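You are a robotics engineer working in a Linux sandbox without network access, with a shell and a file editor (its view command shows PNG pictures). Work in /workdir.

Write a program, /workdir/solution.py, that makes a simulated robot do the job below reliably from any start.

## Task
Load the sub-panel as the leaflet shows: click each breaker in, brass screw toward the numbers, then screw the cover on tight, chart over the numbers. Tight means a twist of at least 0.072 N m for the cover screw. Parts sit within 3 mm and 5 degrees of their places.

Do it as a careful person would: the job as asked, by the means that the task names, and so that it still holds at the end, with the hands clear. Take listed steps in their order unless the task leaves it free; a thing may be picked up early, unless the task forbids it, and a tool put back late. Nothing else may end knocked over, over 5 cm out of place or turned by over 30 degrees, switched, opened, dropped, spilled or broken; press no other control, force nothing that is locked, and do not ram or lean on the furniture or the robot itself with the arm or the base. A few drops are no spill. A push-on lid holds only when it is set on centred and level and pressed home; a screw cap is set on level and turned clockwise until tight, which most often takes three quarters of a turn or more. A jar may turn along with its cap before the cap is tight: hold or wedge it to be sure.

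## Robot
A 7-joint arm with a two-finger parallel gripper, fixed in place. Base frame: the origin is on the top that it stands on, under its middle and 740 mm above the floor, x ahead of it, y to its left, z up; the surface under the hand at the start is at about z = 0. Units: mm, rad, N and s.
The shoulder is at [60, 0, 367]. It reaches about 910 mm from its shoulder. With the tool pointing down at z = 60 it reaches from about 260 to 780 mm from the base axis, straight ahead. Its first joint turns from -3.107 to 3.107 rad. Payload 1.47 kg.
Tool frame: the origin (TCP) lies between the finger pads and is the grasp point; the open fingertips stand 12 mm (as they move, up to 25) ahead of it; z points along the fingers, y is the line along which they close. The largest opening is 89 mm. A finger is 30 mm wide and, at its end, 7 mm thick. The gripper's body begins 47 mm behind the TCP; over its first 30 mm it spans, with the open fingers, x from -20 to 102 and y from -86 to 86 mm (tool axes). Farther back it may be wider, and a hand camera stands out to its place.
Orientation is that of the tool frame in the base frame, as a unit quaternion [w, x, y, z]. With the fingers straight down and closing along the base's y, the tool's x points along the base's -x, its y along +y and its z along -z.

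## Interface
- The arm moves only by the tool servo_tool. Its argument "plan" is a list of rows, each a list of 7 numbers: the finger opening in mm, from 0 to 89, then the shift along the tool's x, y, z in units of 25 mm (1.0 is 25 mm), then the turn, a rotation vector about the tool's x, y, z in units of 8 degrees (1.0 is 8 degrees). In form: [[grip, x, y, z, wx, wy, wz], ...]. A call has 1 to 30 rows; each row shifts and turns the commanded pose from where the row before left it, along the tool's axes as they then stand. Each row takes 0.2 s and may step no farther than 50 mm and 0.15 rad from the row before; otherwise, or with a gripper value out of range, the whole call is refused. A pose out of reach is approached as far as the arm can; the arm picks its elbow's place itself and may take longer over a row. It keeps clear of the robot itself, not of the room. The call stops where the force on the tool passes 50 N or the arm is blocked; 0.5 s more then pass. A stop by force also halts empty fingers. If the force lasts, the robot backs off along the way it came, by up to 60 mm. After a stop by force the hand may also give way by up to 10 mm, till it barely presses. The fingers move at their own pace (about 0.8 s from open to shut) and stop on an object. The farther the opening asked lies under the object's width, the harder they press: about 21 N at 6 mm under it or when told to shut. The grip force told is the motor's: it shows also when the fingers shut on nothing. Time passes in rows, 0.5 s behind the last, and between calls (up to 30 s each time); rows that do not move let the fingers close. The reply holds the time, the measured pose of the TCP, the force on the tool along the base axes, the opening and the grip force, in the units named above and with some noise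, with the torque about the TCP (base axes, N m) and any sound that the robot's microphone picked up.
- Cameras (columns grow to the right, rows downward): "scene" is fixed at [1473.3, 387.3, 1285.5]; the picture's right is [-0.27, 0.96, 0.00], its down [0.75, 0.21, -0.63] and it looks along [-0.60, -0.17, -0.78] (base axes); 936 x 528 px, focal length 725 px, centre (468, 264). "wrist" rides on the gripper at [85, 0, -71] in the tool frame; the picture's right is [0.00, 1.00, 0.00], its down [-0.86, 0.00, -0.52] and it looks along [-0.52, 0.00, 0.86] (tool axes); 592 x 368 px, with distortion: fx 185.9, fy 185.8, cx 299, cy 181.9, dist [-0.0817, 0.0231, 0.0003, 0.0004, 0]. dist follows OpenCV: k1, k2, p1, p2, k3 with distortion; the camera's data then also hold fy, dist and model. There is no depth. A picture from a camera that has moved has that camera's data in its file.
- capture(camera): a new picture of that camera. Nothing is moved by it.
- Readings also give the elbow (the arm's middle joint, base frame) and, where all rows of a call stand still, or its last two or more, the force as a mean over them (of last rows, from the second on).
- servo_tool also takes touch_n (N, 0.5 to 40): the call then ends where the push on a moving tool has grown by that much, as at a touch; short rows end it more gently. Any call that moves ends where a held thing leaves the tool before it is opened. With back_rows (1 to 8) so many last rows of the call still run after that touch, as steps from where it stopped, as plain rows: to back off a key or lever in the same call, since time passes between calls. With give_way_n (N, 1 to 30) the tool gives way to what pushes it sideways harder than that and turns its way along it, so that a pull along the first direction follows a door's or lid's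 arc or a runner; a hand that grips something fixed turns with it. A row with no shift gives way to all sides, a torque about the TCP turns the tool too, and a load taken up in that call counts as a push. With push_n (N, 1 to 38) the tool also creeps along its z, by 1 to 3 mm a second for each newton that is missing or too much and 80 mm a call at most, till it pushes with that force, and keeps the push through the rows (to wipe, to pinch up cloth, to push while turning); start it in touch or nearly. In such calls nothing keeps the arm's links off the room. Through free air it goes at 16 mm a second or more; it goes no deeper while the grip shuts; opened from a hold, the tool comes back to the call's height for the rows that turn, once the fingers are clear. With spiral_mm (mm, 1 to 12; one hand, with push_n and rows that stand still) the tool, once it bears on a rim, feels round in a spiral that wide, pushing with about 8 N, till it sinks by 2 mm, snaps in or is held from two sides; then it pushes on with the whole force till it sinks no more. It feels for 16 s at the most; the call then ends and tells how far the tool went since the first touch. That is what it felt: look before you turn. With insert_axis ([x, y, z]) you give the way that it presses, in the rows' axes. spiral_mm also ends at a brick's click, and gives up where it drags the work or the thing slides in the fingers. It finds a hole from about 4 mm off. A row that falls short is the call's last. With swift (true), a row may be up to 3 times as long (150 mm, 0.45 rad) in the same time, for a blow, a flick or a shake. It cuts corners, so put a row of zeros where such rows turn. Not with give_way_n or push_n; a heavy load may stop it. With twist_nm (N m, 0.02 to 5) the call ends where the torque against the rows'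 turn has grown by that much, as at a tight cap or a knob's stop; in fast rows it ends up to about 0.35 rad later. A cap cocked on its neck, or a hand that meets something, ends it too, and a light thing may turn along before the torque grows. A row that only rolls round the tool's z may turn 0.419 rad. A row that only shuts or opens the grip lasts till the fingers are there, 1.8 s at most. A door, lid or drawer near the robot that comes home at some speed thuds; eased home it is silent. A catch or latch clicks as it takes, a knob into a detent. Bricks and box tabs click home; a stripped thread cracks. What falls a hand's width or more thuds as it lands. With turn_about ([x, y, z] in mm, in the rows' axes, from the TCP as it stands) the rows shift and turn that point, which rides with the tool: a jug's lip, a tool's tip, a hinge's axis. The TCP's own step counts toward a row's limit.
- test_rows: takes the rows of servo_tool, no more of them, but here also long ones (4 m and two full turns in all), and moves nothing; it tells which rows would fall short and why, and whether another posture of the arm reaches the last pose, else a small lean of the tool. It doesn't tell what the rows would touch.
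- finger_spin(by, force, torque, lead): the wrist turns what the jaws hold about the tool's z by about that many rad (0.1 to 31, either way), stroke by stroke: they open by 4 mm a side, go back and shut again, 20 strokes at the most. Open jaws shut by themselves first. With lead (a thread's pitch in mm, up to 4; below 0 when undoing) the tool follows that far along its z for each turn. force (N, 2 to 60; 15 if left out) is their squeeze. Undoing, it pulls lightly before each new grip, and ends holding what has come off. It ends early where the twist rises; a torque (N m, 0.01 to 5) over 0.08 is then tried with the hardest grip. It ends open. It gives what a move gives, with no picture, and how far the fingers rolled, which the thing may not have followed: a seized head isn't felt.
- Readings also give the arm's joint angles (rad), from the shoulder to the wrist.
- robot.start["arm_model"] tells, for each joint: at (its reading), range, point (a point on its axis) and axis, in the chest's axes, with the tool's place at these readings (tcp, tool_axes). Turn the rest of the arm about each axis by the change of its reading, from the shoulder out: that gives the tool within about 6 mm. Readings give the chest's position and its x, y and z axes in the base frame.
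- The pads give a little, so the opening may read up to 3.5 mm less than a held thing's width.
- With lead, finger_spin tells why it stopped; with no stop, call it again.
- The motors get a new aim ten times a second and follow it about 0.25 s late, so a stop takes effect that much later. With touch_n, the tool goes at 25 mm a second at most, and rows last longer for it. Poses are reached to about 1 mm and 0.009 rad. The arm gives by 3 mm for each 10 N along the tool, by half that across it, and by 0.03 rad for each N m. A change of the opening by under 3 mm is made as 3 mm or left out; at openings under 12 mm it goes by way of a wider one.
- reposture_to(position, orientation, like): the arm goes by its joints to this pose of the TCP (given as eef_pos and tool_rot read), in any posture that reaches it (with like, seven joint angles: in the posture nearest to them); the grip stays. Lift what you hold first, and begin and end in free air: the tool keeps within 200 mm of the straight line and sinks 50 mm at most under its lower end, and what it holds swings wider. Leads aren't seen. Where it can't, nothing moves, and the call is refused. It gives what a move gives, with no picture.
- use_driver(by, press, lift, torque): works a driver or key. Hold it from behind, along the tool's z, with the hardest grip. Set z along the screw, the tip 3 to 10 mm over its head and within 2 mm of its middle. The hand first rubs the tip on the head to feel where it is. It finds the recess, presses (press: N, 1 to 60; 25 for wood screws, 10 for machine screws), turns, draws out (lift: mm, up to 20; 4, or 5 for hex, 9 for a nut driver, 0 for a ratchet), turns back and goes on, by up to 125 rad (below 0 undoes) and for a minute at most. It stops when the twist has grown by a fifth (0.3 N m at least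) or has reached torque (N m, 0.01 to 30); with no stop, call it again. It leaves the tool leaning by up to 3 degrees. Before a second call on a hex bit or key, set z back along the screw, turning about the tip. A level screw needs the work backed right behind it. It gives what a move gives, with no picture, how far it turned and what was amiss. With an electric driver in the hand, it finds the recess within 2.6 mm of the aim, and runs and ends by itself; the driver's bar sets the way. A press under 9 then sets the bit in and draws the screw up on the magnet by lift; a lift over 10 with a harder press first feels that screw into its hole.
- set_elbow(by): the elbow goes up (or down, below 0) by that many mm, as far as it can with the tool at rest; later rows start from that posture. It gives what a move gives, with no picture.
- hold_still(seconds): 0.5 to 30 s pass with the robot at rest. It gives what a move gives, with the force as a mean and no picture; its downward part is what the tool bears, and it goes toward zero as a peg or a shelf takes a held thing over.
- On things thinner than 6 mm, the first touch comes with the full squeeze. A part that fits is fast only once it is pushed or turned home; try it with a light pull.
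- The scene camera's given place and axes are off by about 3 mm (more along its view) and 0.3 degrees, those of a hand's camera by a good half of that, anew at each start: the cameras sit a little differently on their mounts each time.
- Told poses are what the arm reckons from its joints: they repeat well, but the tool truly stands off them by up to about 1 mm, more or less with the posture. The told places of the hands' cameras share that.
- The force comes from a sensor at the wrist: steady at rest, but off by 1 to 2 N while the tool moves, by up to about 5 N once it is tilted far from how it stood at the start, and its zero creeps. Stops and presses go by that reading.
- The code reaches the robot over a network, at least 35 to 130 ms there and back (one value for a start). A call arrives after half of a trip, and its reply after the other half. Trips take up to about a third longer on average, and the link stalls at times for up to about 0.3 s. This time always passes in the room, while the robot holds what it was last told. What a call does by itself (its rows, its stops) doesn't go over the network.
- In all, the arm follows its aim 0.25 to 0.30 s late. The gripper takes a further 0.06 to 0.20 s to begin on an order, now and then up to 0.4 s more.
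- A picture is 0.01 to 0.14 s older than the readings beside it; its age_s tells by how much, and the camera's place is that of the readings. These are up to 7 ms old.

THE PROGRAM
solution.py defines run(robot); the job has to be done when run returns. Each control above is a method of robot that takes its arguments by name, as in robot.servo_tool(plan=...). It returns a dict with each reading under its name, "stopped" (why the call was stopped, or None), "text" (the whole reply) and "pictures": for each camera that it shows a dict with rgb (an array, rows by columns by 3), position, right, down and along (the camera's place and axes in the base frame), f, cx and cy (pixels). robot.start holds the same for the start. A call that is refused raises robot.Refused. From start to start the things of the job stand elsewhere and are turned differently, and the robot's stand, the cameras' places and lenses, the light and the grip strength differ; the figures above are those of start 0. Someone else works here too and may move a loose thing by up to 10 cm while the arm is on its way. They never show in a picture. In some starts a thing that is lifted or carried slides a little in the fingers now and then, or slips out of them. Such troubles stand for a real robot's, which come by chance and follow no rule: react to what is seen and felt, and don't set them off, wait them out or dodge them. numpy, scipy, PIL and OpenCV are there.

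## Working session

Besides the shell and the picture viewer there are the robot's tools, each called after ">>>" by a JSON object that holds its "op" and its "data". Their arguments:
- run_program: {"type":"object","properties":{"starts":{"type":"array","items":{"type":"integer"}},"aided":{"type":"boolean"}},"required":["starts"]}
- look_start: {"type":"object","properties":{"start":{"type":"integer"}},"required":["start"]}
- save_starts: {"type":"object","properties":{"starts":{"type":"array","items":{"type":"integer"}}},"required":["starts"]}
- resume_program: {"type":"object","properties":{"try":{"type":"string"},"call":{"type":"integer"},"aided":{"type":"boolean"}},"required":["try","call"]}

Start 0 reads:
t: 0.0
eef_pos: [315.5, -293.4, 280.9]
tool_rot: [0.0, 0.0, 1.0, 0.0]
ft_force: [0.0, 0.0, 0.0]
torque: [0.0, 0.0, 0.0]
opening: 89.0
grasp_force: 0.1
joint angles: [-0.951, -0.213, 0.093, 2.405, 0.024, 0.949, 2.267]
elbow: [58.0, 12.1, 663.9]
chest position: [-0.1, -0.0, 367.0]
chest axes: [[1.0, 0.0002, 0.0], [-0.0002, 1.0, 0.0], [0.0, 0.0, 1.0]]
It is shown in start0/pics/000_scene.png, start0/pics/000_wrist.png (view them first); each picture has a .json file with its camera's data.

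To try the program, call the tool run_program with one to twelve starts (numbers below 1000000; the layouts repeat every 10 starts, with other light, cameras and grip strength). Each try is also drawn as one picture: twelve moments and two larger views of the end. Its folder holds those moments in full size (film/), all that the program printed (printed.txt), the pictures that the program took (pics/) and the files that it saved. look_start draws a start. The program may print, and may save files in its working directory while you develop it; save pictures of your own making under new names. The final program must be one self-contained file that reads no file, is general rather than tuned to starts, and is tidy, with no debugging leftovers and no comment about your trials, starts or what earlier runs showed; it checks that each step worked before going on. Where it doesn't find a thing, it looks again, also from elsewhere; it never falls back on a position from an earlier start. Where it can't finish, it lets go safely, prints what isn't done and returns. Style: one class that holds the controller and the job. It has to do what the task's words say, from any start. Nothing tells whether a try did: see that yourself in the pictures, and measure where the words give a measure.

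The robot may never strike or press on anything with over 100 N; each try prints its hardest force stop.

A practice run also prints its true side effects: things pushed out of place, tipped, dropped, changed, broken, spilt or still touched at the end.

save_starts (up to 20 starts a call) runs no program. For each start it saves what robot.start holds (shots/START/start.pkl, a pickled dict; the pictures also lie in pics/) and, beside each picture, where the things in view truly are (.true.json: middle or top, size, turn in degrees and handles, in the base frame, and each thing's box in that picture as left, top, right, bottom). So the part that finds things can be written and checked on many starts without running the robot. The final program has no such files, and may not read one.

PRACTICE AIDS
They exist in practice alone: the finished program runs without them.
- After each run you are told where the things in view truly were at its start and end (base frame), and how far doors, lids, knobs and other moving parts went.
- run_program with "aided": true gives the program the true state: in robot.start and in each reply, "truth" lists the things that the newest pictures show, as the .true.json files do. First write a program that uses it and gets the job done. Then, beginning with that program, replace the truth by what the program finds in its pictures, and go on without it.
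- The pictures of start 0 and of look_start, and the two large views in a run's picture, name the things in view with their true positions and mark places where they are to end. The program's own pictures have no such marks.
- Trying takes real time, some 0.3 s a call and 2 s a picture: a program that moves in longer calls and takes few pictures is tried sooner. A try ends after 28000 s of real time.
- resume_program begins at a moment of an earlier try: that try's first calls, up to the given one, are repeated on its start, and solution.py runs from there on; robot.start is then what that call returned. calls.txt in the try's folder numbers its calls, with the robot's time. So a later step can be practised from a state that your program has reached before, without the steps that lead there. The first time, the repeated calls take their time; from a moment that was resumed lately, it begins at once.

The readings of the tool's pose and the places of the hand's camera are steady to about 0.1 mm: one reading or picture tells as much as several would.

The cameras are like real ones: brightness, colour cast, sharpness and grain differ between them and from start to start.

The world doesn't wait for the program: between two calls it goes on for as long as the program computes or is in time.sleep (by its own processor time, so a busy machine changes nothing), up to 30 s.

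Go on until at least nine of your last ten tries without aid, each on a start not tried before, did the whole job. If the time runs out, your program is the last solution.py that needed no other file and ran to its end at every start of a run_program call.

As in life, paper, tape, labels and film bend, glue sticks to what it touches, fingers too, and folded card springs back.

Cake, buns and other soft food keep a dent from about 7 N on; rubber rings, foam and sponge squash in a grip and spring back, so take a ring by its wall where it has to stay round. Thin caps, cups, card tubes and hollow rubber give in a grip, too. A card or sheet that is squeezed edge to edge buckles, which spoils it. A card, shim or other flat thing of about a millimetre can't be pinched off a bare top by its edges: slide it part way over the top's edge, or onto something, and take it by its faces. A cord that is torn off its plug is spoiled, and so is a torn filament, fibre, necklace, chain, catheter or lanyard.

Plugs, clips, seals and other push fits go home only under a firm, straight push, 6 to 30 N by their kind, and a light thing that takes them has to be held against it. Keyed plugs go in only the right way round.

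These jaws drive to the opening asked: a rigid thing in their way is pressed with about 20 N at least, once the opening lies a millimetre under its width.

```bash
cd /workdir; ls -laR . | head -50; cat start0/pics/*.json; nproc; free -g; python3 -c "import cv2, scipy, numpy; print(cv2.__version__, scipy.__version__, numpy.__version__)"
```

```text
.:
total 16
drwxr-xr-x  4 agent agent 4096 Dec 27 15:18 .
drwxr-xr-x 22 root  root  4096 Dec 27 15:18 ..
drwxr-xr-x  2 agent agent 4096 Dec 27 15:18 pics
drwxr-xr-x  3 agent agent 4096 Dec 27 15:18 start0

./pics:
total 8
drwxr-xr-x 2 agent agent 4096 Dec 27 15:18 .
drwxr-xr-x 4 agent agent 4096 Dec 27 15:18 ..

./start0:
total 12
drwxr-xr-x 3 agent agent 4096 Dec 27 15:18 .
drwxr-xr-x 4 agent agent 4096 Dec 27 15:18 ..
drwxr-xr-x 2 agent agent 4096 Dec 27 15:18 pics

./start0/pics:
total 956
drwxr-xr-x 2 agent agent   4096 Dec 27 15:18 .
drwxr-xr-x 3 agent agent   4096 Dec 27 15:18 ..
-rw-r--r-- 1 agent agent    196 Jan  1  1970 000_scene.json
-rw-r--r-- 1 agent agent 643355 Jan  1  1970 000_scene.png
-rw-r--r-- 1 agent agent    271 Jan  1  1970 000_wrist.json
-rw-r--r-- 1 agent agent 313649 Jan  1  1970 000_wrist.png
{"position": [1473.3, 387.3, 1285.5], "right": [-0.2708, 0.9626, 0.0], "down": [0.7491, 0.2108, -0.628], "along": [-0.6045, -0.1701, -0.7782], "f": 725.3, "cx": 468.0, "cy": 264.0, "age_s": 0.088}{"position": [230.6, -293.8, 352.1], "right": [-0.0007, 1.0, -0.001], "down": [0.8562, 0.001, 0.5167], "along": [0.5167, -0.0006, -0.8562], "f": 185.9, "cx": 299.0, "cy": 181.9, "fy": 185.8, "dist": [-0.0817, 0.0231, 0.0003, 0.0004, 0], "model": "radial", "age_s": 0.039}2
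               total        used        free      shared  buff/cache   available
Mem:               3           0           3           0           0           3
Swap:              0           0           0
4.12.0 1.16.1 2.3.5
```

View /workdir/start0/pics/000_scene.png

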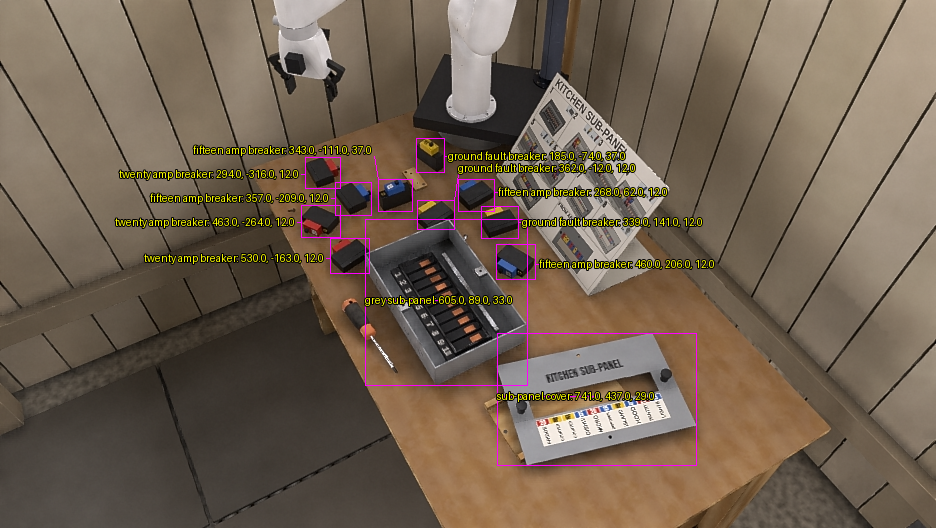

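View /workdir/start0/pics/000_wrist.png

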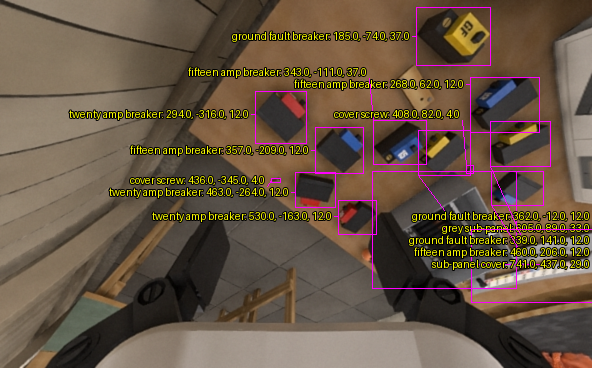

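>>> {"op": "save_starts", "data": {"starts": [0,1,2,3,4,5,6,7,8,9,10,11,12,13,14,15,16,17,18,19]}}

```text
shots/0: start.pkl, pics/000_scene.true.json, pics/000_wrist.true.json
shots/1: start.pkl, pics/000_scene.true.json, pics/000_wrist.true.json
shots/2: start.pkl, pics/000_scene.true.json, pics/000_wrist.true.json
shots/3: start.pkl, pics/000_scene.true.json, pics/000_wrist.true.json
shots/4: start.pkl, pics/000_scene.true.json, pics/000_wrist.true.json
shots/5: start.pkl, pics/000_scene.true.json, pics/000_wrist.true.json
shots/6: start.pkl, pics/000_scene.true.json, pics/000_wrist.true.json
shots/7: start.pkl, pics/000_scene.true.json, pics/000_wrist.true.json
shots/8: start.pkl, pics/000_scene.true.json, pics/000_wrist.true.json
shots/9: start.pkl, pics/000_scene.true.json, pics/000_wrist.true.json
shots/10: start.pkl, pics/000_scene.true.json, pics/000_wrist.true.json
shots/11: start.pkl, pics/000_scene.true.json, pics/000_wrist.true.json
shots/12: start.pkl, pics/000_scene.true.json, pics/000_wrist.true.json
shots/13: start.pkl, pics/000_scene.true.json, pics/000_wrist.true.json
shots/14: start.pkl, pics/000_scene.true.json, pics/000_wrist.true.json
shots/15: start.pkl, pics/000_scene.true.json, pics/000_wrist.true.json
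shots/16: start.pkl, pics/000_scene.true.json, pics/000_wrist.true.json
shots/17: start.pkl, pics/000_scene.true.json, pics/000_wrist.true.json
shots/18: start.pkl, pics/000_scene.true.json, pics/000_wrist.true.json
shots/19: start.pkl, pics/000_scene.true.json, pics/000_wrist.true.json
```

>>> {"op": "look_start", "data": {"start": 1}}

```text
t: 0.0
eef_pos: [479.8, 201.7, 289.1]
tool_rot: [0.0, 0.0, 1.0, 0.0]
ft_force: [0.0, 0.0, 0.0]
torque: [0.0, 0.0, 0.0]
opening: 88.9
grasp_force: 0.0
joint angles: [0.195, 0.03, 0.255, 2.121, -0.009, 0.991, -2.688]
elbow: [115.9, 23.9, 657.9]
chest position: [-0.1, -0.0, 367.0]
chest axes: [[1.0, 0.0002, 0.0], [-0.0002, 1.0, 0.0], [0.0, 0.0, 1.0]]
pictures: runs/002_start1/pics/000_scene.png, runs/002_start1/pics/000_wrist.png
```

```bash
cd /workdir; ls -R shots/0 runs; cat shots/0/pics/000_scene.true.json; echo; cat shots/0/pics/000_wrist.true.json; python3 -c "
import pickle
d=pickle.load(open('shots/0/start.pkl','rb'))
for k,v in d.items():
    if k!='pictures': print(k,':',v)
for k,v in d['pictures'].items():
    print(k,{a:(b if a!='rgb' else b.shape) for a,b in v.items()})
"
```

```text
runs:
002_start1

runs/002_start1:
pics

runs/002_start1/pics:
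000_scene.json
000_scene.png
000_wrist.json
000_wrist.png

shots/0:
pics
start.pkl

shots/0/pics:
000_scene.json
000_scene.png
000_scene.true.json
000_wrist.json
000_wrist.png
000_wrist.true.json
{"time_s": 0.0, "things": [{"name": "grey sub-panel", "centre": [605.0, 89.0, 33.0], "size": [330.0, 210.0, 66.0], "yaw": 45.0, "tilt": 0, "foot_top_z": [0.0, 66.0], "box": [365, 219, 527, 385]}, {"name": "sub-panel cover", "centre": [741.0, 437.0, 29.0], "size": [336.0, 216.0, 26.0], "yaw": 119.0, "tilt": 0, "foot_top_z": [16.0, 42.0], "box": [497, 333, 696, 465]}, {"name": "twenty amp breaker", "centre": [294.0, -316.0, 12.0], "size": [25.0, 75.0, 73.0], "yaw": -46.0, "tilt": 90, "foot_top_z": [0.0, 25.0], "box": [305, 157, 340, 188]}, {"name": "ground fault breaker", "centre": [362.0, -12.0, 12.0], "size": [25.0, 75.0, 73.0], "yaw": 56.0, "tilt": 90, "foot_top_z": [0.0, 25.0], "box": [417, 200, 454, 229]}, {"name": "ground fault breaker", "centre": [339.0, 141.0, 12.0], "size": [25.0, 75.0, 73.0], "yaw": 40.0, "tilt": 90, "foot_top_z": [0.0, 25.0], "box": [481, 206, 518, 238]}, {"name": "fifteen amp breaker", "centre": [460.0, 206.0, 12.0], "size": [25.0, 75.0, 73.0], "yaw": 157.0, "tilt": 90, "foot_top_z": [0.0, 25.0], "box": [496, 244, 535, 279]}, {"name": "twenty amp breaker", "centre": [530.0, -163.0, 12.0], "size": [25.0, 75.0, 73.0], "yaw": 58.0, "tilt": 90, "foot_top_z": [0.0, 25.0], "box": [330, 238, 369, 273]}, {"name": "fifteen amp breaker", "centre": [357.0, -209.0, 12.0], "size": [25.0, 75.0, 73.0], "yaw": -41.0, "tilt": 90, "foot_top_z": [0.0, 25.0], "box": [335, 182, 371, 215]}, {"name": "ground fault breaker", "centre": [185.0, -74.0, 37.0], "size": [25.0, 75.0, 73.0], "yaw": -30.0, "tilt": 0, "foot_top_z": [0.0, 73.0], "box": [416, 138, 444, 172]}, {"name": "fifteen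 amp breaker", "centre": [268.0, 62.0, 12.0], "size": [25.0, 75.0, 73.0], "yaw": 53.0, "tilt": 90, "foot_top_z": [0.0, 25.0], "box": [458, 179, 494, 211]}, {"name": "twenty amp breaker", "centre": [463.0, -264.0, 12.0], "size": [25.0, 75.0, 73.0], "yaw": 166.0, "tilt": 90, "foot_top_z": [0.0, 25.0], "box": [301, 205, 340, 237]}, {"name": "fifteen amp breaker", "centre": [343.0, -111.0, 37.0], "size": [25.0, 75.0, 73.0], "yaw": 43.0, "tilt": 0, "foot_top_z": [0.0, 73.0], "box": [378, 179, 412, 211]}, {"name": "cover screw", "centre": [436.0, -345.0, 4.0], "size": [9.0, 9.0, 18.0], "yaw": -75.0, "tilt": 79, "foot_top_z": [-3.0, 10.0]}, {"name": "cover screw", "centre": [408.0, 82.0, 4.0], "size": [9.0, 9.0, 18.0], "yaw": 0.0, "tilt": 79, "foot_top_z": [-3.0, 10.0]}]}
{"time_s": 0.0, "things": [{"name": "grey sub-panel", "centre": [605.0, 89.0, 33.0], "size": [330.0, 210.0, 66.0], "yaw": 45.0, "tilt": 0, "foot_top_z": [0.0, 66.0], "box": [372, 171, 516, 288]}, {"name": "sub-panel cover", "centre": [741.0, 437.0, 29.0], "size": [336.0, 216.0, 26.0], "yaw": 119.0, "tilt": 0, "foot_top_z": [16.0, 42.0], "box": [471, 229, 618, 302]}, {"name": "twenty amp breaker", "centre": [294.0, -316.0, 12.0], "size": [25.0, 75.0, 73.0], "yaw": -46.0, "tilt": 90, "foot_top_z": [0.0, 25.0], "box": [255, 91, 306, 143]}, {"name": "ground fault breaker", "centre": [362.0, -12.0, 12.0], "size": [25.0, 75.0, 73.0], "yaw": 56.0, "tilt": 90, "foot_top_z": [0.0, 25.0], "box": [418, 130, 470, 175]}, {"name": "ground fault breaker", "centre": [339.0, 141.0, 12.0], "size": [25.0, 75.0, 73.0], "yaw": 40.0, "tilt": 90, "foot_top_z": [0.0, 25.0], "box": [490, 121, 550, 166]}, {"name": "fifteen amp breaker", "centre": [460.0, 206.0, 12.0], "size": [25.0, 75.0, 73.0], "yaw": 157.0, "tilt": 90, "foot_top_z":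 [0.0, 25.0], "box": [491, 171, 543, 205]}, {"name": "twenty amp breaker", "centre": [530.0, -163.0, 12.0], "size": [25.0, 75.0, 73.0], "yaw": 58.0, "tilt": 90, "foot_top_z": [0.0, 25.0], "box": [338, 200, 376, 234]}, {"name": "fifteen amp breaker", "centre": [357.0, -209.0, 12.0], "size": [25.0, 75.0, 73.0], "yaw": -41.0, "tilt": 90, "foot_top_z": [0.0, 25.0], "box": [315, 127, 363, 173]}, {"name": "ground fault breaker", "centre": [185.0, -74.0, 37.0], "size": [25.0, 75.0, 73.0], "yaw": -30.0, "tilt": 0, "foot_top_z": [0.0, 73.0], "box": [416, 7, 490, 65]}, {"name": "fifteen amp breaker", "centre": [268.0, 62.0, 12.0], "size": [25.0, 75.0, 73.0], "yaw": 53.0, "tilt": 90, "foot_top_z": [0.0, 25.0], "box": [470, 77, 539, 132]}, {"name": "twenty amp breaker", "centre": [463.0, -264.0, 12.0], "size": [25.0, 75.0, 73.0], "yaw": 166.0, "tilt": 90, "foot_top_z": [0.0, 25.0], "box": [295, 172, 335, 207]}, {"name": "fifteen amp breaker", "centre": [343.0, -111.0, 37.0], "size": [25.0, 75.0, 73.0], "yaw": 43.0, "tilt": 0, "foot_top_z": [0.0, 73.0], "box": [373, 120, 426, 164]}, {"name": "cover screw", "centre": [436.0, -345.0, 4.0], "size": [9.0, 9.0, 18.0], "yaw": -75.0, "tilt": 79, "foot_top_z": [-3.0, 10.0], "box": [271, 178, 280, 182]}, {"name": "cover screw", "centre": [408.0, 82.0, 4.0], "size": [9.0, 9.0, 18.0], "yaw": 0.0, "tilt": 79, "foot_top_z": [-3.0, 10.0], "box": [466, 165, 473, 173]}]}stopped : None
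text : t: 0.0
eef_pos: [315.5, -293.4, 280.9]
tool_rot: [0.0, 0.0, 1.0, 0.0]
ft_force: [0.0, 0.0, 0.0]
torque: [0.0, 0.0, 0.0]
opening: 89.0
grasp_force: 0.1
joint angles: [-0.951, -0.213, 0.093, 2.405, 0.024, 0.949, 2.267]
elbow: [58.0, 12.1, 663.9]
chest position: [-0.1, -0.0, 367.0]
chest axes: [[1.0, 0.0002, 0.0], [-0.0002, 1.0, 0.0], [0.0, 0.0, 1.0]]
t : 0.0
eef_pos : [315.5, -293.4, 280.9]
tool_rot : [0.0, 0.0, 1.0, 0.0]
ft_force : [0.0, 0.0, 0.0]
torque : [0.0, 0.0, 0.0]
opening : 89.0
grasp_force : 0.1
joint angles : [-0.951, -0.213, 0.093, 2.405, 0.024, 0.949, 2.267]
elbow : [58.0, 12.1, 663.9]
chest position : [-0.1, -0.0, 367.0]
chest axes : [[1.0, 0.0002, 0.0], [-0.0002, 1.0, 0.0], [0.0, 0.0, 1.0]]
arm_model : {'at': [-0.95155, -0.21293, 0.09303, 2.40489, 0.02409, 0.94946, 2.26736], 'range': [[-3.05433, 3.05433], [-2.02458, 2.05949], [-3.05433, 3.05433], [-0.05236, 3.15905], [-3.05433, 3.05433], [-1.65806, 3.10669], [-3.05433, 3.05433]], 'point': [[60.0, 0.0, 0.0], [60.0, 0.0, 0.0], [24.1, 50.4, 286.4], [57.7, 11.6, 297.5], [266.6, -235.4, 160.9], [266.6, -235.4, 160.9], [315.3, -293.7, 63.9]], 'axis': [[0.0, 0.0, 1.0], [0.8143, 0.5805, 0.0], [-0.1227, 0.1721, 0.9774], [0.758, 0.6519, -0.0196], [0.5213, -0.6236, -0.5826], [0.7672, 0.6414, 0.0], [-0.0003, 0.0003, -1.0]], 'slides': [False, False, False, False, False, False, False], 'tcp': [315.3, -293.6, -85.9], 'tool_axes': [[-1.0, 0.0003, 0.0003], [0.0003, 1.0, 0.0003], [-0.0003, 0.0003, -1.0]]}
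scene {'position': array([1473.3,  387.3, 1285.5]), 'right': array([-0.2708,  0.9626,  0.    ]), 'down': array([ 0.7491,  0.2108, -0.628 ]), 'along': array([-0.6045, -0.1701, -0.7782]), 'f': 725.3, 'cx': 468.0, 'cy': 264.0, 'age_s': 0.088, 'rgb': (528, 936, 3)}
wrist {'position': array([ 230.6, -293.8,  352.1]), 'right': array([-7.e-04,  1.e+00, -1.e-03]), 'down': array([0.8562, 0.001 , 0.5167]), 'along': array([ 5.167e-01, -6.000e-04, -8.562e-01]), 'f': 185.9, 'cx': 299.0, 'cy': 181.9, 'fy': 185.8, 'dist': array([-0.0817,  0.0231,  0.0003,  0.0004,  0.    ]), 'model': 'radial', 'age_s': 0.039, 'rgb': (368, 592, 3)}
```

View /workdir/runs/002_start1/pics/000_scene.png

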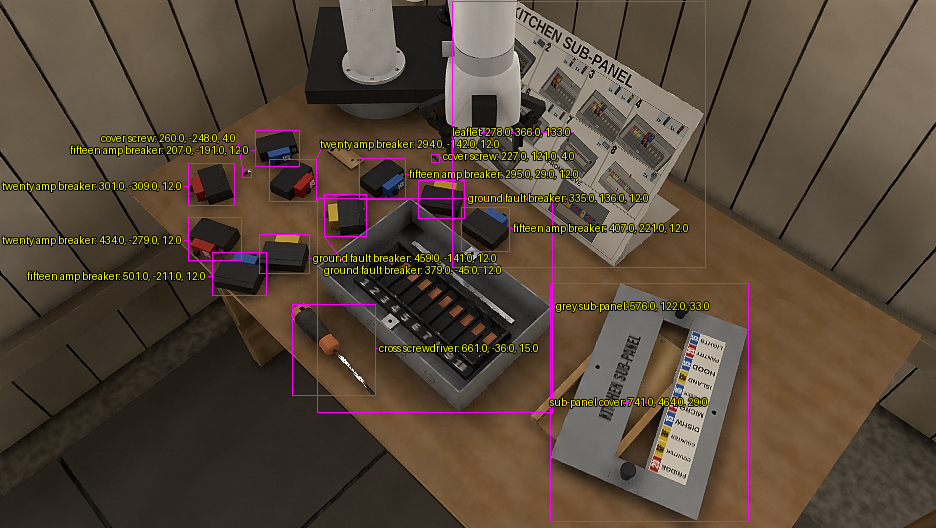

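View /workdir/runs/002_start1/pics/000_wrist.png

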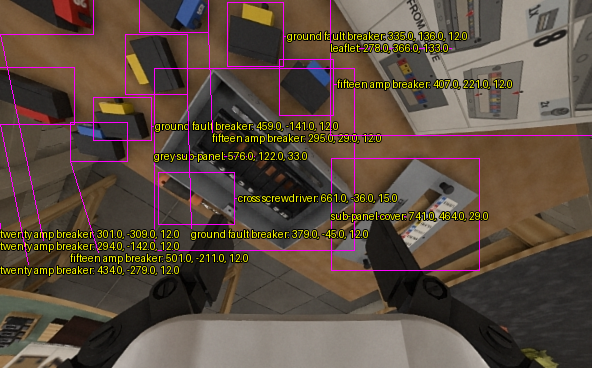

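```bash
cd /workdir; mkdir -p v; python3 -c "
import cv2, numpy as np, json
for g in range(3):
    ims=[cv2.imread(f'shots/{i}/pics/000_scene.png') for i in range(g*4,g*4+4)]
    print([im.shape for im in ims])
    cv2.imwrite(f'v/sc{g}.png',np.vstack([np.hstack(ims[:2]),np.hstack(ims[2:])]))
for i in range(20):
    print('---',i, open(f'shots/{i}/pics/000_scene.json').read())
    if i>=11: continue
    seen=set()
    for c in ['scene','wrist']:
        for t in json.load(open(f'shots/{i}/pics/000_{c}.true.json'))['things']:
            k=(t['name'],tuple(t['centre']))
            if k in seen: continue
            seen.add(k)
            print(t['name'],t['centre'],t['size'] if 'breaker' not in t['name'] else '',t['yaw'],t['tilt'],{a:b for a,b in t.items() if a not in ['name','centre','size','yaw','tilt','box','foot_top_z']} or '')
"
```

```text
[(528, 936, 3), (528, 936, 3), (528, 936, 3), (528, 936, 3)]
[(528, 936, 3), (528, 936, 3), (528, 936, 3), (528, 936, 3)]
[(528, 936, 3), (528, 936, 3), (528, 936, 3), (528, 936, 3)]
--- 0 {"position": [1473.3, 387.3, 1285.5], "right": [-0.2708, 0.9626, 0.0], "down": [0.7491, 0.2108, -0.628], "along": [-0.6045, -0.1701, -0.7782], "f": 725.3, "cx": 468.0, "cy": 264.0, "age_s": 0.088}
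grey sub-panel [605.0, 89.0, 33.0] [330.0, 210.0, 66.0] 45.0 0 
sub-panel cover [741.0, 437.0, 29.0] [336.0, 216.0, 26.0] 119.0 0 
twenty amp breaker [294.0, -316.0, 12.0]  -46.0 90 
ground fault breaker [362.0, -12.0, 12.0]  56.0 90 
ground fault breaker [339.0, 141.0, 12.0]  40.0 90 
fifteen amp breaker [460.0, 206.0, 12.0]  157.0 90 
twenty amp breaker [530.0, -163.0, 12.0]  58.0 90 
fifteen amp breaker [357.0, -209.0, 12.0]  -41.0 90 
ground fault breaker [185.0, -74.0, 37.0]  -30.0 0 
fifteen amp breaker [268.0, 62.0, 12.0]  53.0 90 
twenty amp breaker [463.0, -264.0, 12.0]  166.0 90 
fifteen amp breaker [343.0, -111.0, 37.0]  43.0 0 
cover screw [436.0, -345.0, 4.0] [9.0, 9.0, 18.0] -75.0 79 
cover screw [408.0, 82.0, 4.0] [9.0, 9.0, 18.0] 0.0 79 
--- 1 {"position": [1218.5, 173.0, 1010.1], "right": [0.0169, 0.9999, 0.0], "down": [0.8109, -0.0137, -0.5851], "along": [-0.585, 0.0099, -0.811], "f": 706.6, "cx": 468.0, "cy": 264.0, "age_s": 0.042}
grey sub-panel [576.0, 122.0, 33.0] [330.0, 210.0, 66.0] 45.0 0 
sub-panel cover [741.0, 464.0, 29.0] [336.0, 216.0, 26.0] 154.0 0 
twenty amp breaker [301.0, -309.0, 12.0]  114.0 90 
ground fault breaker [335.0, 136.0, 12.0]  -14.0 90 
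ground fault breaker [459.0, -141.0, 12.0]  -6.0 90 
fifteen amp breaker [295.0, 29.0, 12.0]  -134.0 90 
twenty amp breaker [294.0, -142.0, 12.0]  -121.0 90 
fifteen amp breaker [501.0, -211.0, 12.0]  -21.0 90 
ground fault breaker [379.0, -45.0, 12.0]  98.0 90 
fifteen amp breaker [407.0, 221.0, 12.0]  -42.0 90 
twenty amp breaker [434.0, -279.0, 12.0]  157.0 90 
fifteen amp breaker [207.0, -191.0, 12.0]  -160.0 90 
cover screw [260.0, -248.0, 4.0] [9.0, 9.0, 18.0] -46.0 79 
cover screw [227.0, 121.0, 4.0] [9.0, 9.0, 18.0] 38.0 79 
leaflet [278.0, 366.0, 133.0] [420.0, 193.0, 265.0] 42.0 0 
cross screwdriver [661.0, -36.0, 15.0] [204.0, 34.0, 31.0] 42.0 0 {'handles': [[618.0, -74.0, 15.0]]}
--- 2 {"position": [1045.8, -716.1, 1105.5], "right": [0.6454, 0.7638, 0.0], "down": [0.6203, -0.5241, -0.5836], "along": [-0.4457, 0.3767, -0.8121], "f": 668.6, "cx": 468.0, "cy": 264.0, "age_s": 0.069}
grey sub-panel [534.0, -184.0, 33.0] [330.0, 210.0, 66.0] 95.0 0 
sub-panel cover [895.0, -140.0, 26.0] [336.0, 216.0, 26.0] -66.0 7 
twenty amp breaker [4.0, -406.0, 12.0]  94.0 90 
ground fault breaker [131.0, -453.0, 12.0]  -86.0 90 
ground fault breaker [331.0, -164.0, 12.0]  -37.0 90 
fifteen amp breaker [201.0, -140.0, 37.0]  0.0 0 
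twenty amp breaker [196.0, -43.0, 12.0]  3.0 90 
fifteen amp breaker [217.0, -337.0, 12.0]  175.0 90 
ground fault breaker [211.0, -234.0, 12.0]  178.0 90 
fifteen amp breaker [331.0, -282.0, 12.0]  125.0 90 
twenty amp breaker [108.0, -328.0, 37.0]  91.0 0 
fifteen amp breaker [295.0, -401.0, 12.0]  2.0 90 
cover screw [76.0, -205.0, 4.0] [9.0, 9.0, 18.0] -54.0 79 
cover screw [29.0, -321.0, 4.0] [9.0, 9.0, 18.0] 131.0 79 
--- 3 {"position": [533.6, -748.8, 945.2], "right": [1.0, 0.0079, 0.0], "down": [0.0066, -0.8328, -0.5535], "along": [-0.0044, 0.5535, -0.8329], "f": 506.4, "cx": 468.0, "cy": 264.0, "age_s": 0.023}
grey sub-panel [605.0, 18.0, 33.0] [330.0, 210.0, 66.0] 45.0 0 
sub-panel cover [812.0, 270.0, 29.0] [336.0, 216.0, 26.0] -58.0 0 
twenty amp breaker [510.0, -275.0, 12.0]  -71.0 90 
ground fault breaker [326.0, -431.0, 12.0]  -120.0 90 
ground fault breaker [354.0, -70.0, 12.0]  -60.0 90 
fifteen amp breaker [216.0, -258.0, 37.0]  130.0 0 
twenty amp breaker [440.0, 138.0, 12.0]  77.0 90 
fifteen amp breaker [289.0, -316.0, 12.0]  -51.0 90 
ground fault breaker [444.0, -151.0, 12.0]  -24.0 90 
fifteen amp breaker [339.0, 62.0, 12.0]  105.0 90 
twenty amp breaker [450.0, -382.0, 12.0]  -84.0 90 
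fifteen amp breaker [326.0, -214.0, 12.0]  -38.0 90 
cover screw [360.0, -275.0, 4.0] [9.0, 9.0, 18.0] 46.0 79 
cover screw [397.0, 5.0, 4.0] [9.0, 9.0, 18.0] -72.0 79 
leaflet [319.0, 293.0, 133.0] [420.0, 193.0, 265.0] 46.0 0 
--- 4 {"position": [1367.1, 222.1, 909.4], "right": [-0.0271, 0.9996, 0.0], "down": [0.701, 0.019, -0.7129], "along": [-0.7127, -0.0193, -0.7012], "f": 725.3, "cx": 468.0, "cy": 264.0, "age_s": 0.092}
grey sub-panel [573.0, 119.0, 33.0] [330.0, 210.0, 66.0] 44.0 0 
sub-panel cover [756.0, 476.0, 29.0] [336.0, 216.0, 26.0] 44.0 0 
twenty amp breaker [357.0, -172.0, 12.0]  -21.0 90 
ground fault breaker [260.0, 35.0, 12.0]  -55.0 90 
ground fault breaker [213.0, -181.0, 12.0]  135.0 90 
fifteen amp breaker [545.0, -181.0, 12.0]  171.0 90 
twenty amp breaker [465.0, -92.0, 12.0]  -134.0 90 
fifteen amp breaker [437.0, -143.0, 37.0]  43.0 0 
ground fault breaker [472.0, 278.0, 12.0]  179.0 90 
fifteen amp breaker [380.0, -20.0, 12.0]  -93.0 90 
twenty amp breaker [256.0, -293.0, 12.0]  67.0 90 
fifteen amp breaker [295.0, -83.0, 12.0]  -115.0 90 
cover screw [320.0, -161.0, 4.0] [9.0, 9.0, 18.0] 163.0 79 
cover screw [323.0, 156.0, 4.0] [9.0, 9.0, 18.0] -24.0 79 
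leaflet [347.0, 430.0, 133.0] [420.0, 193.0, 265.0] 50.0 0 
--- 5 {"position": [1282.1, 55.1, 1006.9], "right": [-0.1222, 0.9925, 0.0], "down": [0.788, 0.097, -0.608], "along": [-0.6035, -0.0743, -0.7939], "f": 725.3, "cx": 468.0, "cy": 264.0, "age_s": 0.076}
grey sub-panel [605.0, 18.0, 33.0] [330.0, 210.0, 66.0] 45.0 0 
sub-panel cover [749.0, 326.0, 29.0] [336.0, 216.0, 26.0] -46.0 0 
twenty amp breaker [352.0, -429.0, 12.0]  -29.0 90 
ground fault breaker [348.0, -80.0, 12.0]  35.0 90 
ground fault breaker [523.0, -220.0, 12.0]  -58.0 90 
fifteen amp breaker [365.0, 57.0, 12.0]  -159.0 90 
twenty amp breaker [473.0, -348.0, 12.0]  -48.0 90 
fifteen amp breaker [281.0, -356.0, 12.0]  49.0 90 
ground fault breaker [564.0, 250.0, 12.0]  46.0 90 
fifteen amp breaker [489.0, 187.0, 12.0]  54.0 90 
twenty amp breaker [429.0, -272.0, 12.0]  132.0 90 
fifteen amp breaker [349.0, -241.0, 12.0]  121.0 90 
cover screw [413.0, 87.0, 4.0] [9.0, 9.0, 18.0] -174.0 79 
leaflet [318.0, 260.0, 133.0] [420.0, 193.0, 265.0] 41.0 0 
--- 6 {"position": [1521.8, 189.3, 822.8], "right": [-0.1595, 0.9872, 0.0], "down": [0.5871, 0.0949, -0.8039], "along": [-0.7936, -0.1282, -0.5947], "f": 680.6, "cx": 468.0, "cy": 264.0, "age_s": 0.032}
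grey sub-panel [603.0, 31.0, 33.0] [330.0, 210.0, 66.0] 43.0 0 
sub-panel cover [792.0, 365.0, 29.0] [336.0, 216.0, 26.0] 153.0 0 
twenty amp breaker [512.0, -278.0, 12.0]  16.0 90 
ground fault breaker [246.0, -252.0, 12.0]  144.0 90 
ground fault breaker [477.0, -163.0, 37.0]  119.0 0 
fifteen amp breaker [338.0, 26.0, 12.0]  94.0 90 
twenty amp breaker [349.0, -464.0, 12.0]  53.0 90 
fifteen amp breaker [417.0, -108.0, 12.0]  35.0 90 
ground fault breaker [503.0, 195.0, 12.0]  -75.0 90 
fifteen amp breaker [217.0, -49.0, 12.0]  -95.0 90 
twenty amp breaker [444.0, -358.0, 12.0]  -11.0 90 
fifteen amp breaker [390.0, -231.0, 12.0]  121.0 90 
--- 7 {"position": [1358.3, 272.1, 658.6], "right": [-0.2833, 0.959, 0.0], "down": [0.577, 0.1705, -0.7987], "along": [-0.766, -0.2263, -0.6017], "f": 615.1, "cx": 468.0, "cy": 264.0, "age_s": 0.035}
grey sub-panel [600.0, 30.0, 33.0] [330.0, 210.0, 66.0] 42.0 0 
sub-panel cover [833.0, 232.0, 29.0] [336.0, 216.0, 26.0] 131.0 0 
twenty amp breaker [439.0, -351.0, 12.0]  99.0 90 
ground fault breaker [294.0, -276.0, 37.0]  50.0 0 
ground fault breaker [547.0, -203.0, 37.0]  52.0 0 
fifteen amp breaker [442.0, -145.0, 12.0]  36.0 90 
twenty amp breaker [279.0, 20.0, 12.0]  52.0 90 
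fifteen amp breaker [472.0, -249.0, 37.0]  43.0 0 
ground fault breaker [531.0, 241.0, 12.0]  -11.0 90 
fifteen amp breaker [263.0, -323.0, 12.0]  52.0 90 
twenty amp breaker [538.0, -301.0, 12.0]  13.0 90 
fifteen amp breaker [346.0, -197.0, 12.0]  -85.0 90 
cover screw [413.0, 58.0, 4.0] [9.0, 9.0, 18.0] -159.0 79 
cover screw [333.0, -363.0, 4.0] [9.0, 9.0, 18.0] -164.0 79 
cross screwdriver [673.0, -111.0, 15.0] [204.0, 34.0, 31.0] 42.0 0 {'handles': [[631.0, -149.0, 15.0]]}
--- 8 {"position": [721.1, -933.6, 837.7], "right": [0.9802, 0.1978, 0.0], "down": [0.1311, -0.6497, -0.7488], "along": [-0.1481, 0.734, -0.6628], "f": 677.5, "cx": 468.0, "cy": 264.0, "age_s": 0.131}
grey sub-panel [614.0, 119.0, 33.0] [330.0, 210.0, 66.0] -44.0 0 
sub-panel cover [817.0, 369.0, 28.0] [336.0, 216.0, 26.0] -69.0 5 
twenty amp breaker [360.0, -431.0, 12.0]  105.0 90 
ground fault breaker [576.0, -258.0, 12.0]  -72.0 90 
ground fault breaker [343.0, -240.0, 12.0]  -86.0 90 
fifteen amp breaker [292.0, -51.0, 37.0]  24.0 0 
twenty amp breaker [447.0, -358.0, 12.0]  43.0 90 
fifteen amp breaker [511.0, -253.0, 12.0]  107.0 90 
ground fault breaker [248.0, -330.0, 12.0]  -123.0 90 
fifteen amp breaker [425.0, -138.0, 12.0]  16.0 90 
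twenty amp breaker [568.0, -82.0, 12.0]  -42.0 90 
fifteen amp breaker [474.0, 6.0, 12.0]  76.0 90 
cover screw [345.0, 104.0, 4.0] [9.0, 9.0, 18.0] -150.0 79 
cover screw [532.0, -163.0, 3.0] [9.0, 9.0, 18.0] 178.0 80 
leaflet [291.0, 239.0, 133.0] [420.0, 193.0, 265.0] 49.0 0 
--- 9 {"position": [482.6, -722.0, 806.6], "right": [0.9971, 0.0755, 0.0], "down": [0.0561, -0.7409, -0.6692], "along": [-0.0505, 0.6673, -0.743], "f": 608.6, "cx": 468.0, "cy": 264.0, "age_s": 0.12}
grey sub-panel [534.0, 88.0, 33.0] [330.0, 210.0, 66.0] 45.0 0 
sub-panel cover [795.0, 377.0, 26.0] [336.0, 216.0, 26.0] 123.0 4 
twenty amp breaker [278.0, -340.0, 12.0]  -122.0 90 
ground fault breaker [128.0, -190.0, 12.0]  -123.0 90 
ground fault breaker [518.0, -191.0, 12.0]  81.0 90 
fifteen amp breaker [305.0, -200.0, 12.0]  -133.0 90 
twenty amp breaker [298.0, -41.0, 12.0]  -81.0 90 
fifteen amp breaker [339.0, 128.0, 12.0]  -48.0 90 
ground fault breaker [195.0, 42.0, 12.0]  -98.0 90 
fifteen amp breaker [452.0, 252.0, 12.0]  133.0 90 
twenty amp breaker [431.0, -264.0, 12.0]  112.0 90 
fifteen amp breaker [398.0, -104.0, 12.0]  147.0 90 
cover screw [391.0, -201.0, 4.0] [9.0, 9.0, 18.0] 32.0 79 
cover screw [220.0, -209.0, 4.0] [9.0, 9.0, 18.0] -87.0 79 
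leaflet [311.0, 388.0, 133.0] [420.0, 193.0, 265.0] 42.0 0 
cross screwdriver [659.0, -26.0, 15.0] [204.0, 34.0, 31.0] 53.0 0 {'handles': [[625.0, -71.0, 15.0]]}
--- 10 {"position": [1355.1, 252.8, 950.7], "right": [-0.1444, 0.9895, 0.0], "down": [0.7226, 0.1054, -0.6832], "along": [-0.676, -0.0986, -0.7303], "f": 723.9, "cx": 468.0, "cy": 264.0, "age_s": 0.035}
grey sub-panel [605.0, 89.0, 33.0] [330.0, 210.0, 66.0] 45.0 0 
sub-panel cover [741.0, 437.0, 29.0] [336.0, 216.0, 26.0] 119.0 0 
twenty amp breaker [294.0, -316.0, 12.0]  -46.0 90 
ground fault breaker [362.0, -12.0, 12.0]  56.0 90 
ground fault breaker [339.0, 141.0, 12.0]  40.0 90 
fifteen amp breaker [460.0, 206.0, 12.0]  157.0 90 
twenty amp breaker [530.0, -163.0, 12.0]  58.0 90 
fifteen amp breaker [357.0, -209.0, 12.0]  -41.0 90 
ground fault breaker [185.0, -74.0, 37.0]  -30.0 0 
fifteen amp breaker [268.0, 62.0, 12.0]  53.0 90 
twenty amp breaker [463.0, -264.0, 12.0]  166.0 90 
fifteen amp breaker [343.0, -111.0, 37.0]  43.0 0 
cover screw [436.0, -345.0, 4.0] [9.0, 9.0, 18.0] -75.0 79 
cover screw [408.0, 82.0, 4.0] [9.0, 9.0, 18.0] 0.0 79 
cross screwdriver [727.0, -30.0, 15.0] [204.0, 34.0, 31.0] 51.0 0 {'handles': [[692.0, -74.0, 15.0]]}
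leaflet [277.0, 314.0, 133.0] [420.0, 193.0, 265.0] 43.0 0 
--- 11 {"position": [399.9, -925.0, 1117.2], "right": [0.9944, -0.1059, 0.0], "down": [-0.0792, -0.7437, -0.6637], "along": [0.0703, 0.66, -0.748], "f": 725.3, "cx": 468.0, "cy": 264.0, "age_s": 0.026}
--- 12 {"position": [1153.9, -602.9, 1077.3], "right": [0.4847, 0.8747, 0.0], "down": [0.7019, -0.389, -0.5966], "along": [-0.5219, 0.2892, -0.8025], "f": 642.5, "cx": 468.0, "cy": 264.0, "age_s": 0.043}
--- 13 {"position": [1599.2, 339.3, 1074.3], "right": [-0.3284, 0.9445, 0.0], "down": [0.6374, 0.2216, -0.738], "along": [-0.697, -0.2424, -0.6749], "f": 725.3, "cx": 468.0, "cy": 264.0, "age_s": 0.118}
--- 14 {"position": [505.0, -828.1, 716.7], "right": [0.9999, 0.0154, 0.0], "down": [0.0095, -0.618, -0.7861], "along": [-0.0121, 0.786, -0.6181], "f": 661.1, "cx": 468.0, "cy": 264.0, "age_s": 0.04}
--- 15 {"position": [1188.1, 226.4, 1033.6], "right": [-0.3824, 0.924, 0.0], "down": [0.7683, 0.318, -0.5556], "along": [-0.5134, -0.2125, -0.8315], "f": 706.9, "cx": 468.0, "cy": 264.0, "age_s": 0.091}
--- 16 {"position": [1770.4, 277.5, 1056.8], "right": [-0.2084, 0.978, 0.0], "down": [0.6025, 0.1284, -0.7878], "along": [-0.7705, -0.1642, -0.616], "f": 725.3, "cx": 468.0, "cy": 264.0, "age_s": 0.029}
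--- 17 {"position": [1288.7, 211.7, 783.0], "right": [-0.2562, 0.9666, 0.0], "down": [0.6768, 0.1794, -0.714], "along": [-0.6901, -0.1829, -0.7002], "f": 545.1, "cx": 468.0, "cy": 264.0, "age_s": 0.089}
--- 18 {"position": [1674.2, 612.8, 1045.7], "right": [-0.4589, 0.8885, 0.0], "down": [0.5589, 0.2887, -0.7774], "along": [-0.6907, -0.3567, -0.629], "f": 725.3, "cx": 468.0, "cy": 264.0, "age_s": 0.047}
--- 19 {"position": [1237.6, 104.3, 929.6], "right": [0.0551, 0.9985, 0.0], "down": [0.7684, -0.0424, -0.6386], "along": [-0.6376, 0.0352, -0.7695], "f": 567.0, "cx": 468.0, "cy": 264.0, "age_s": 0.046}
```

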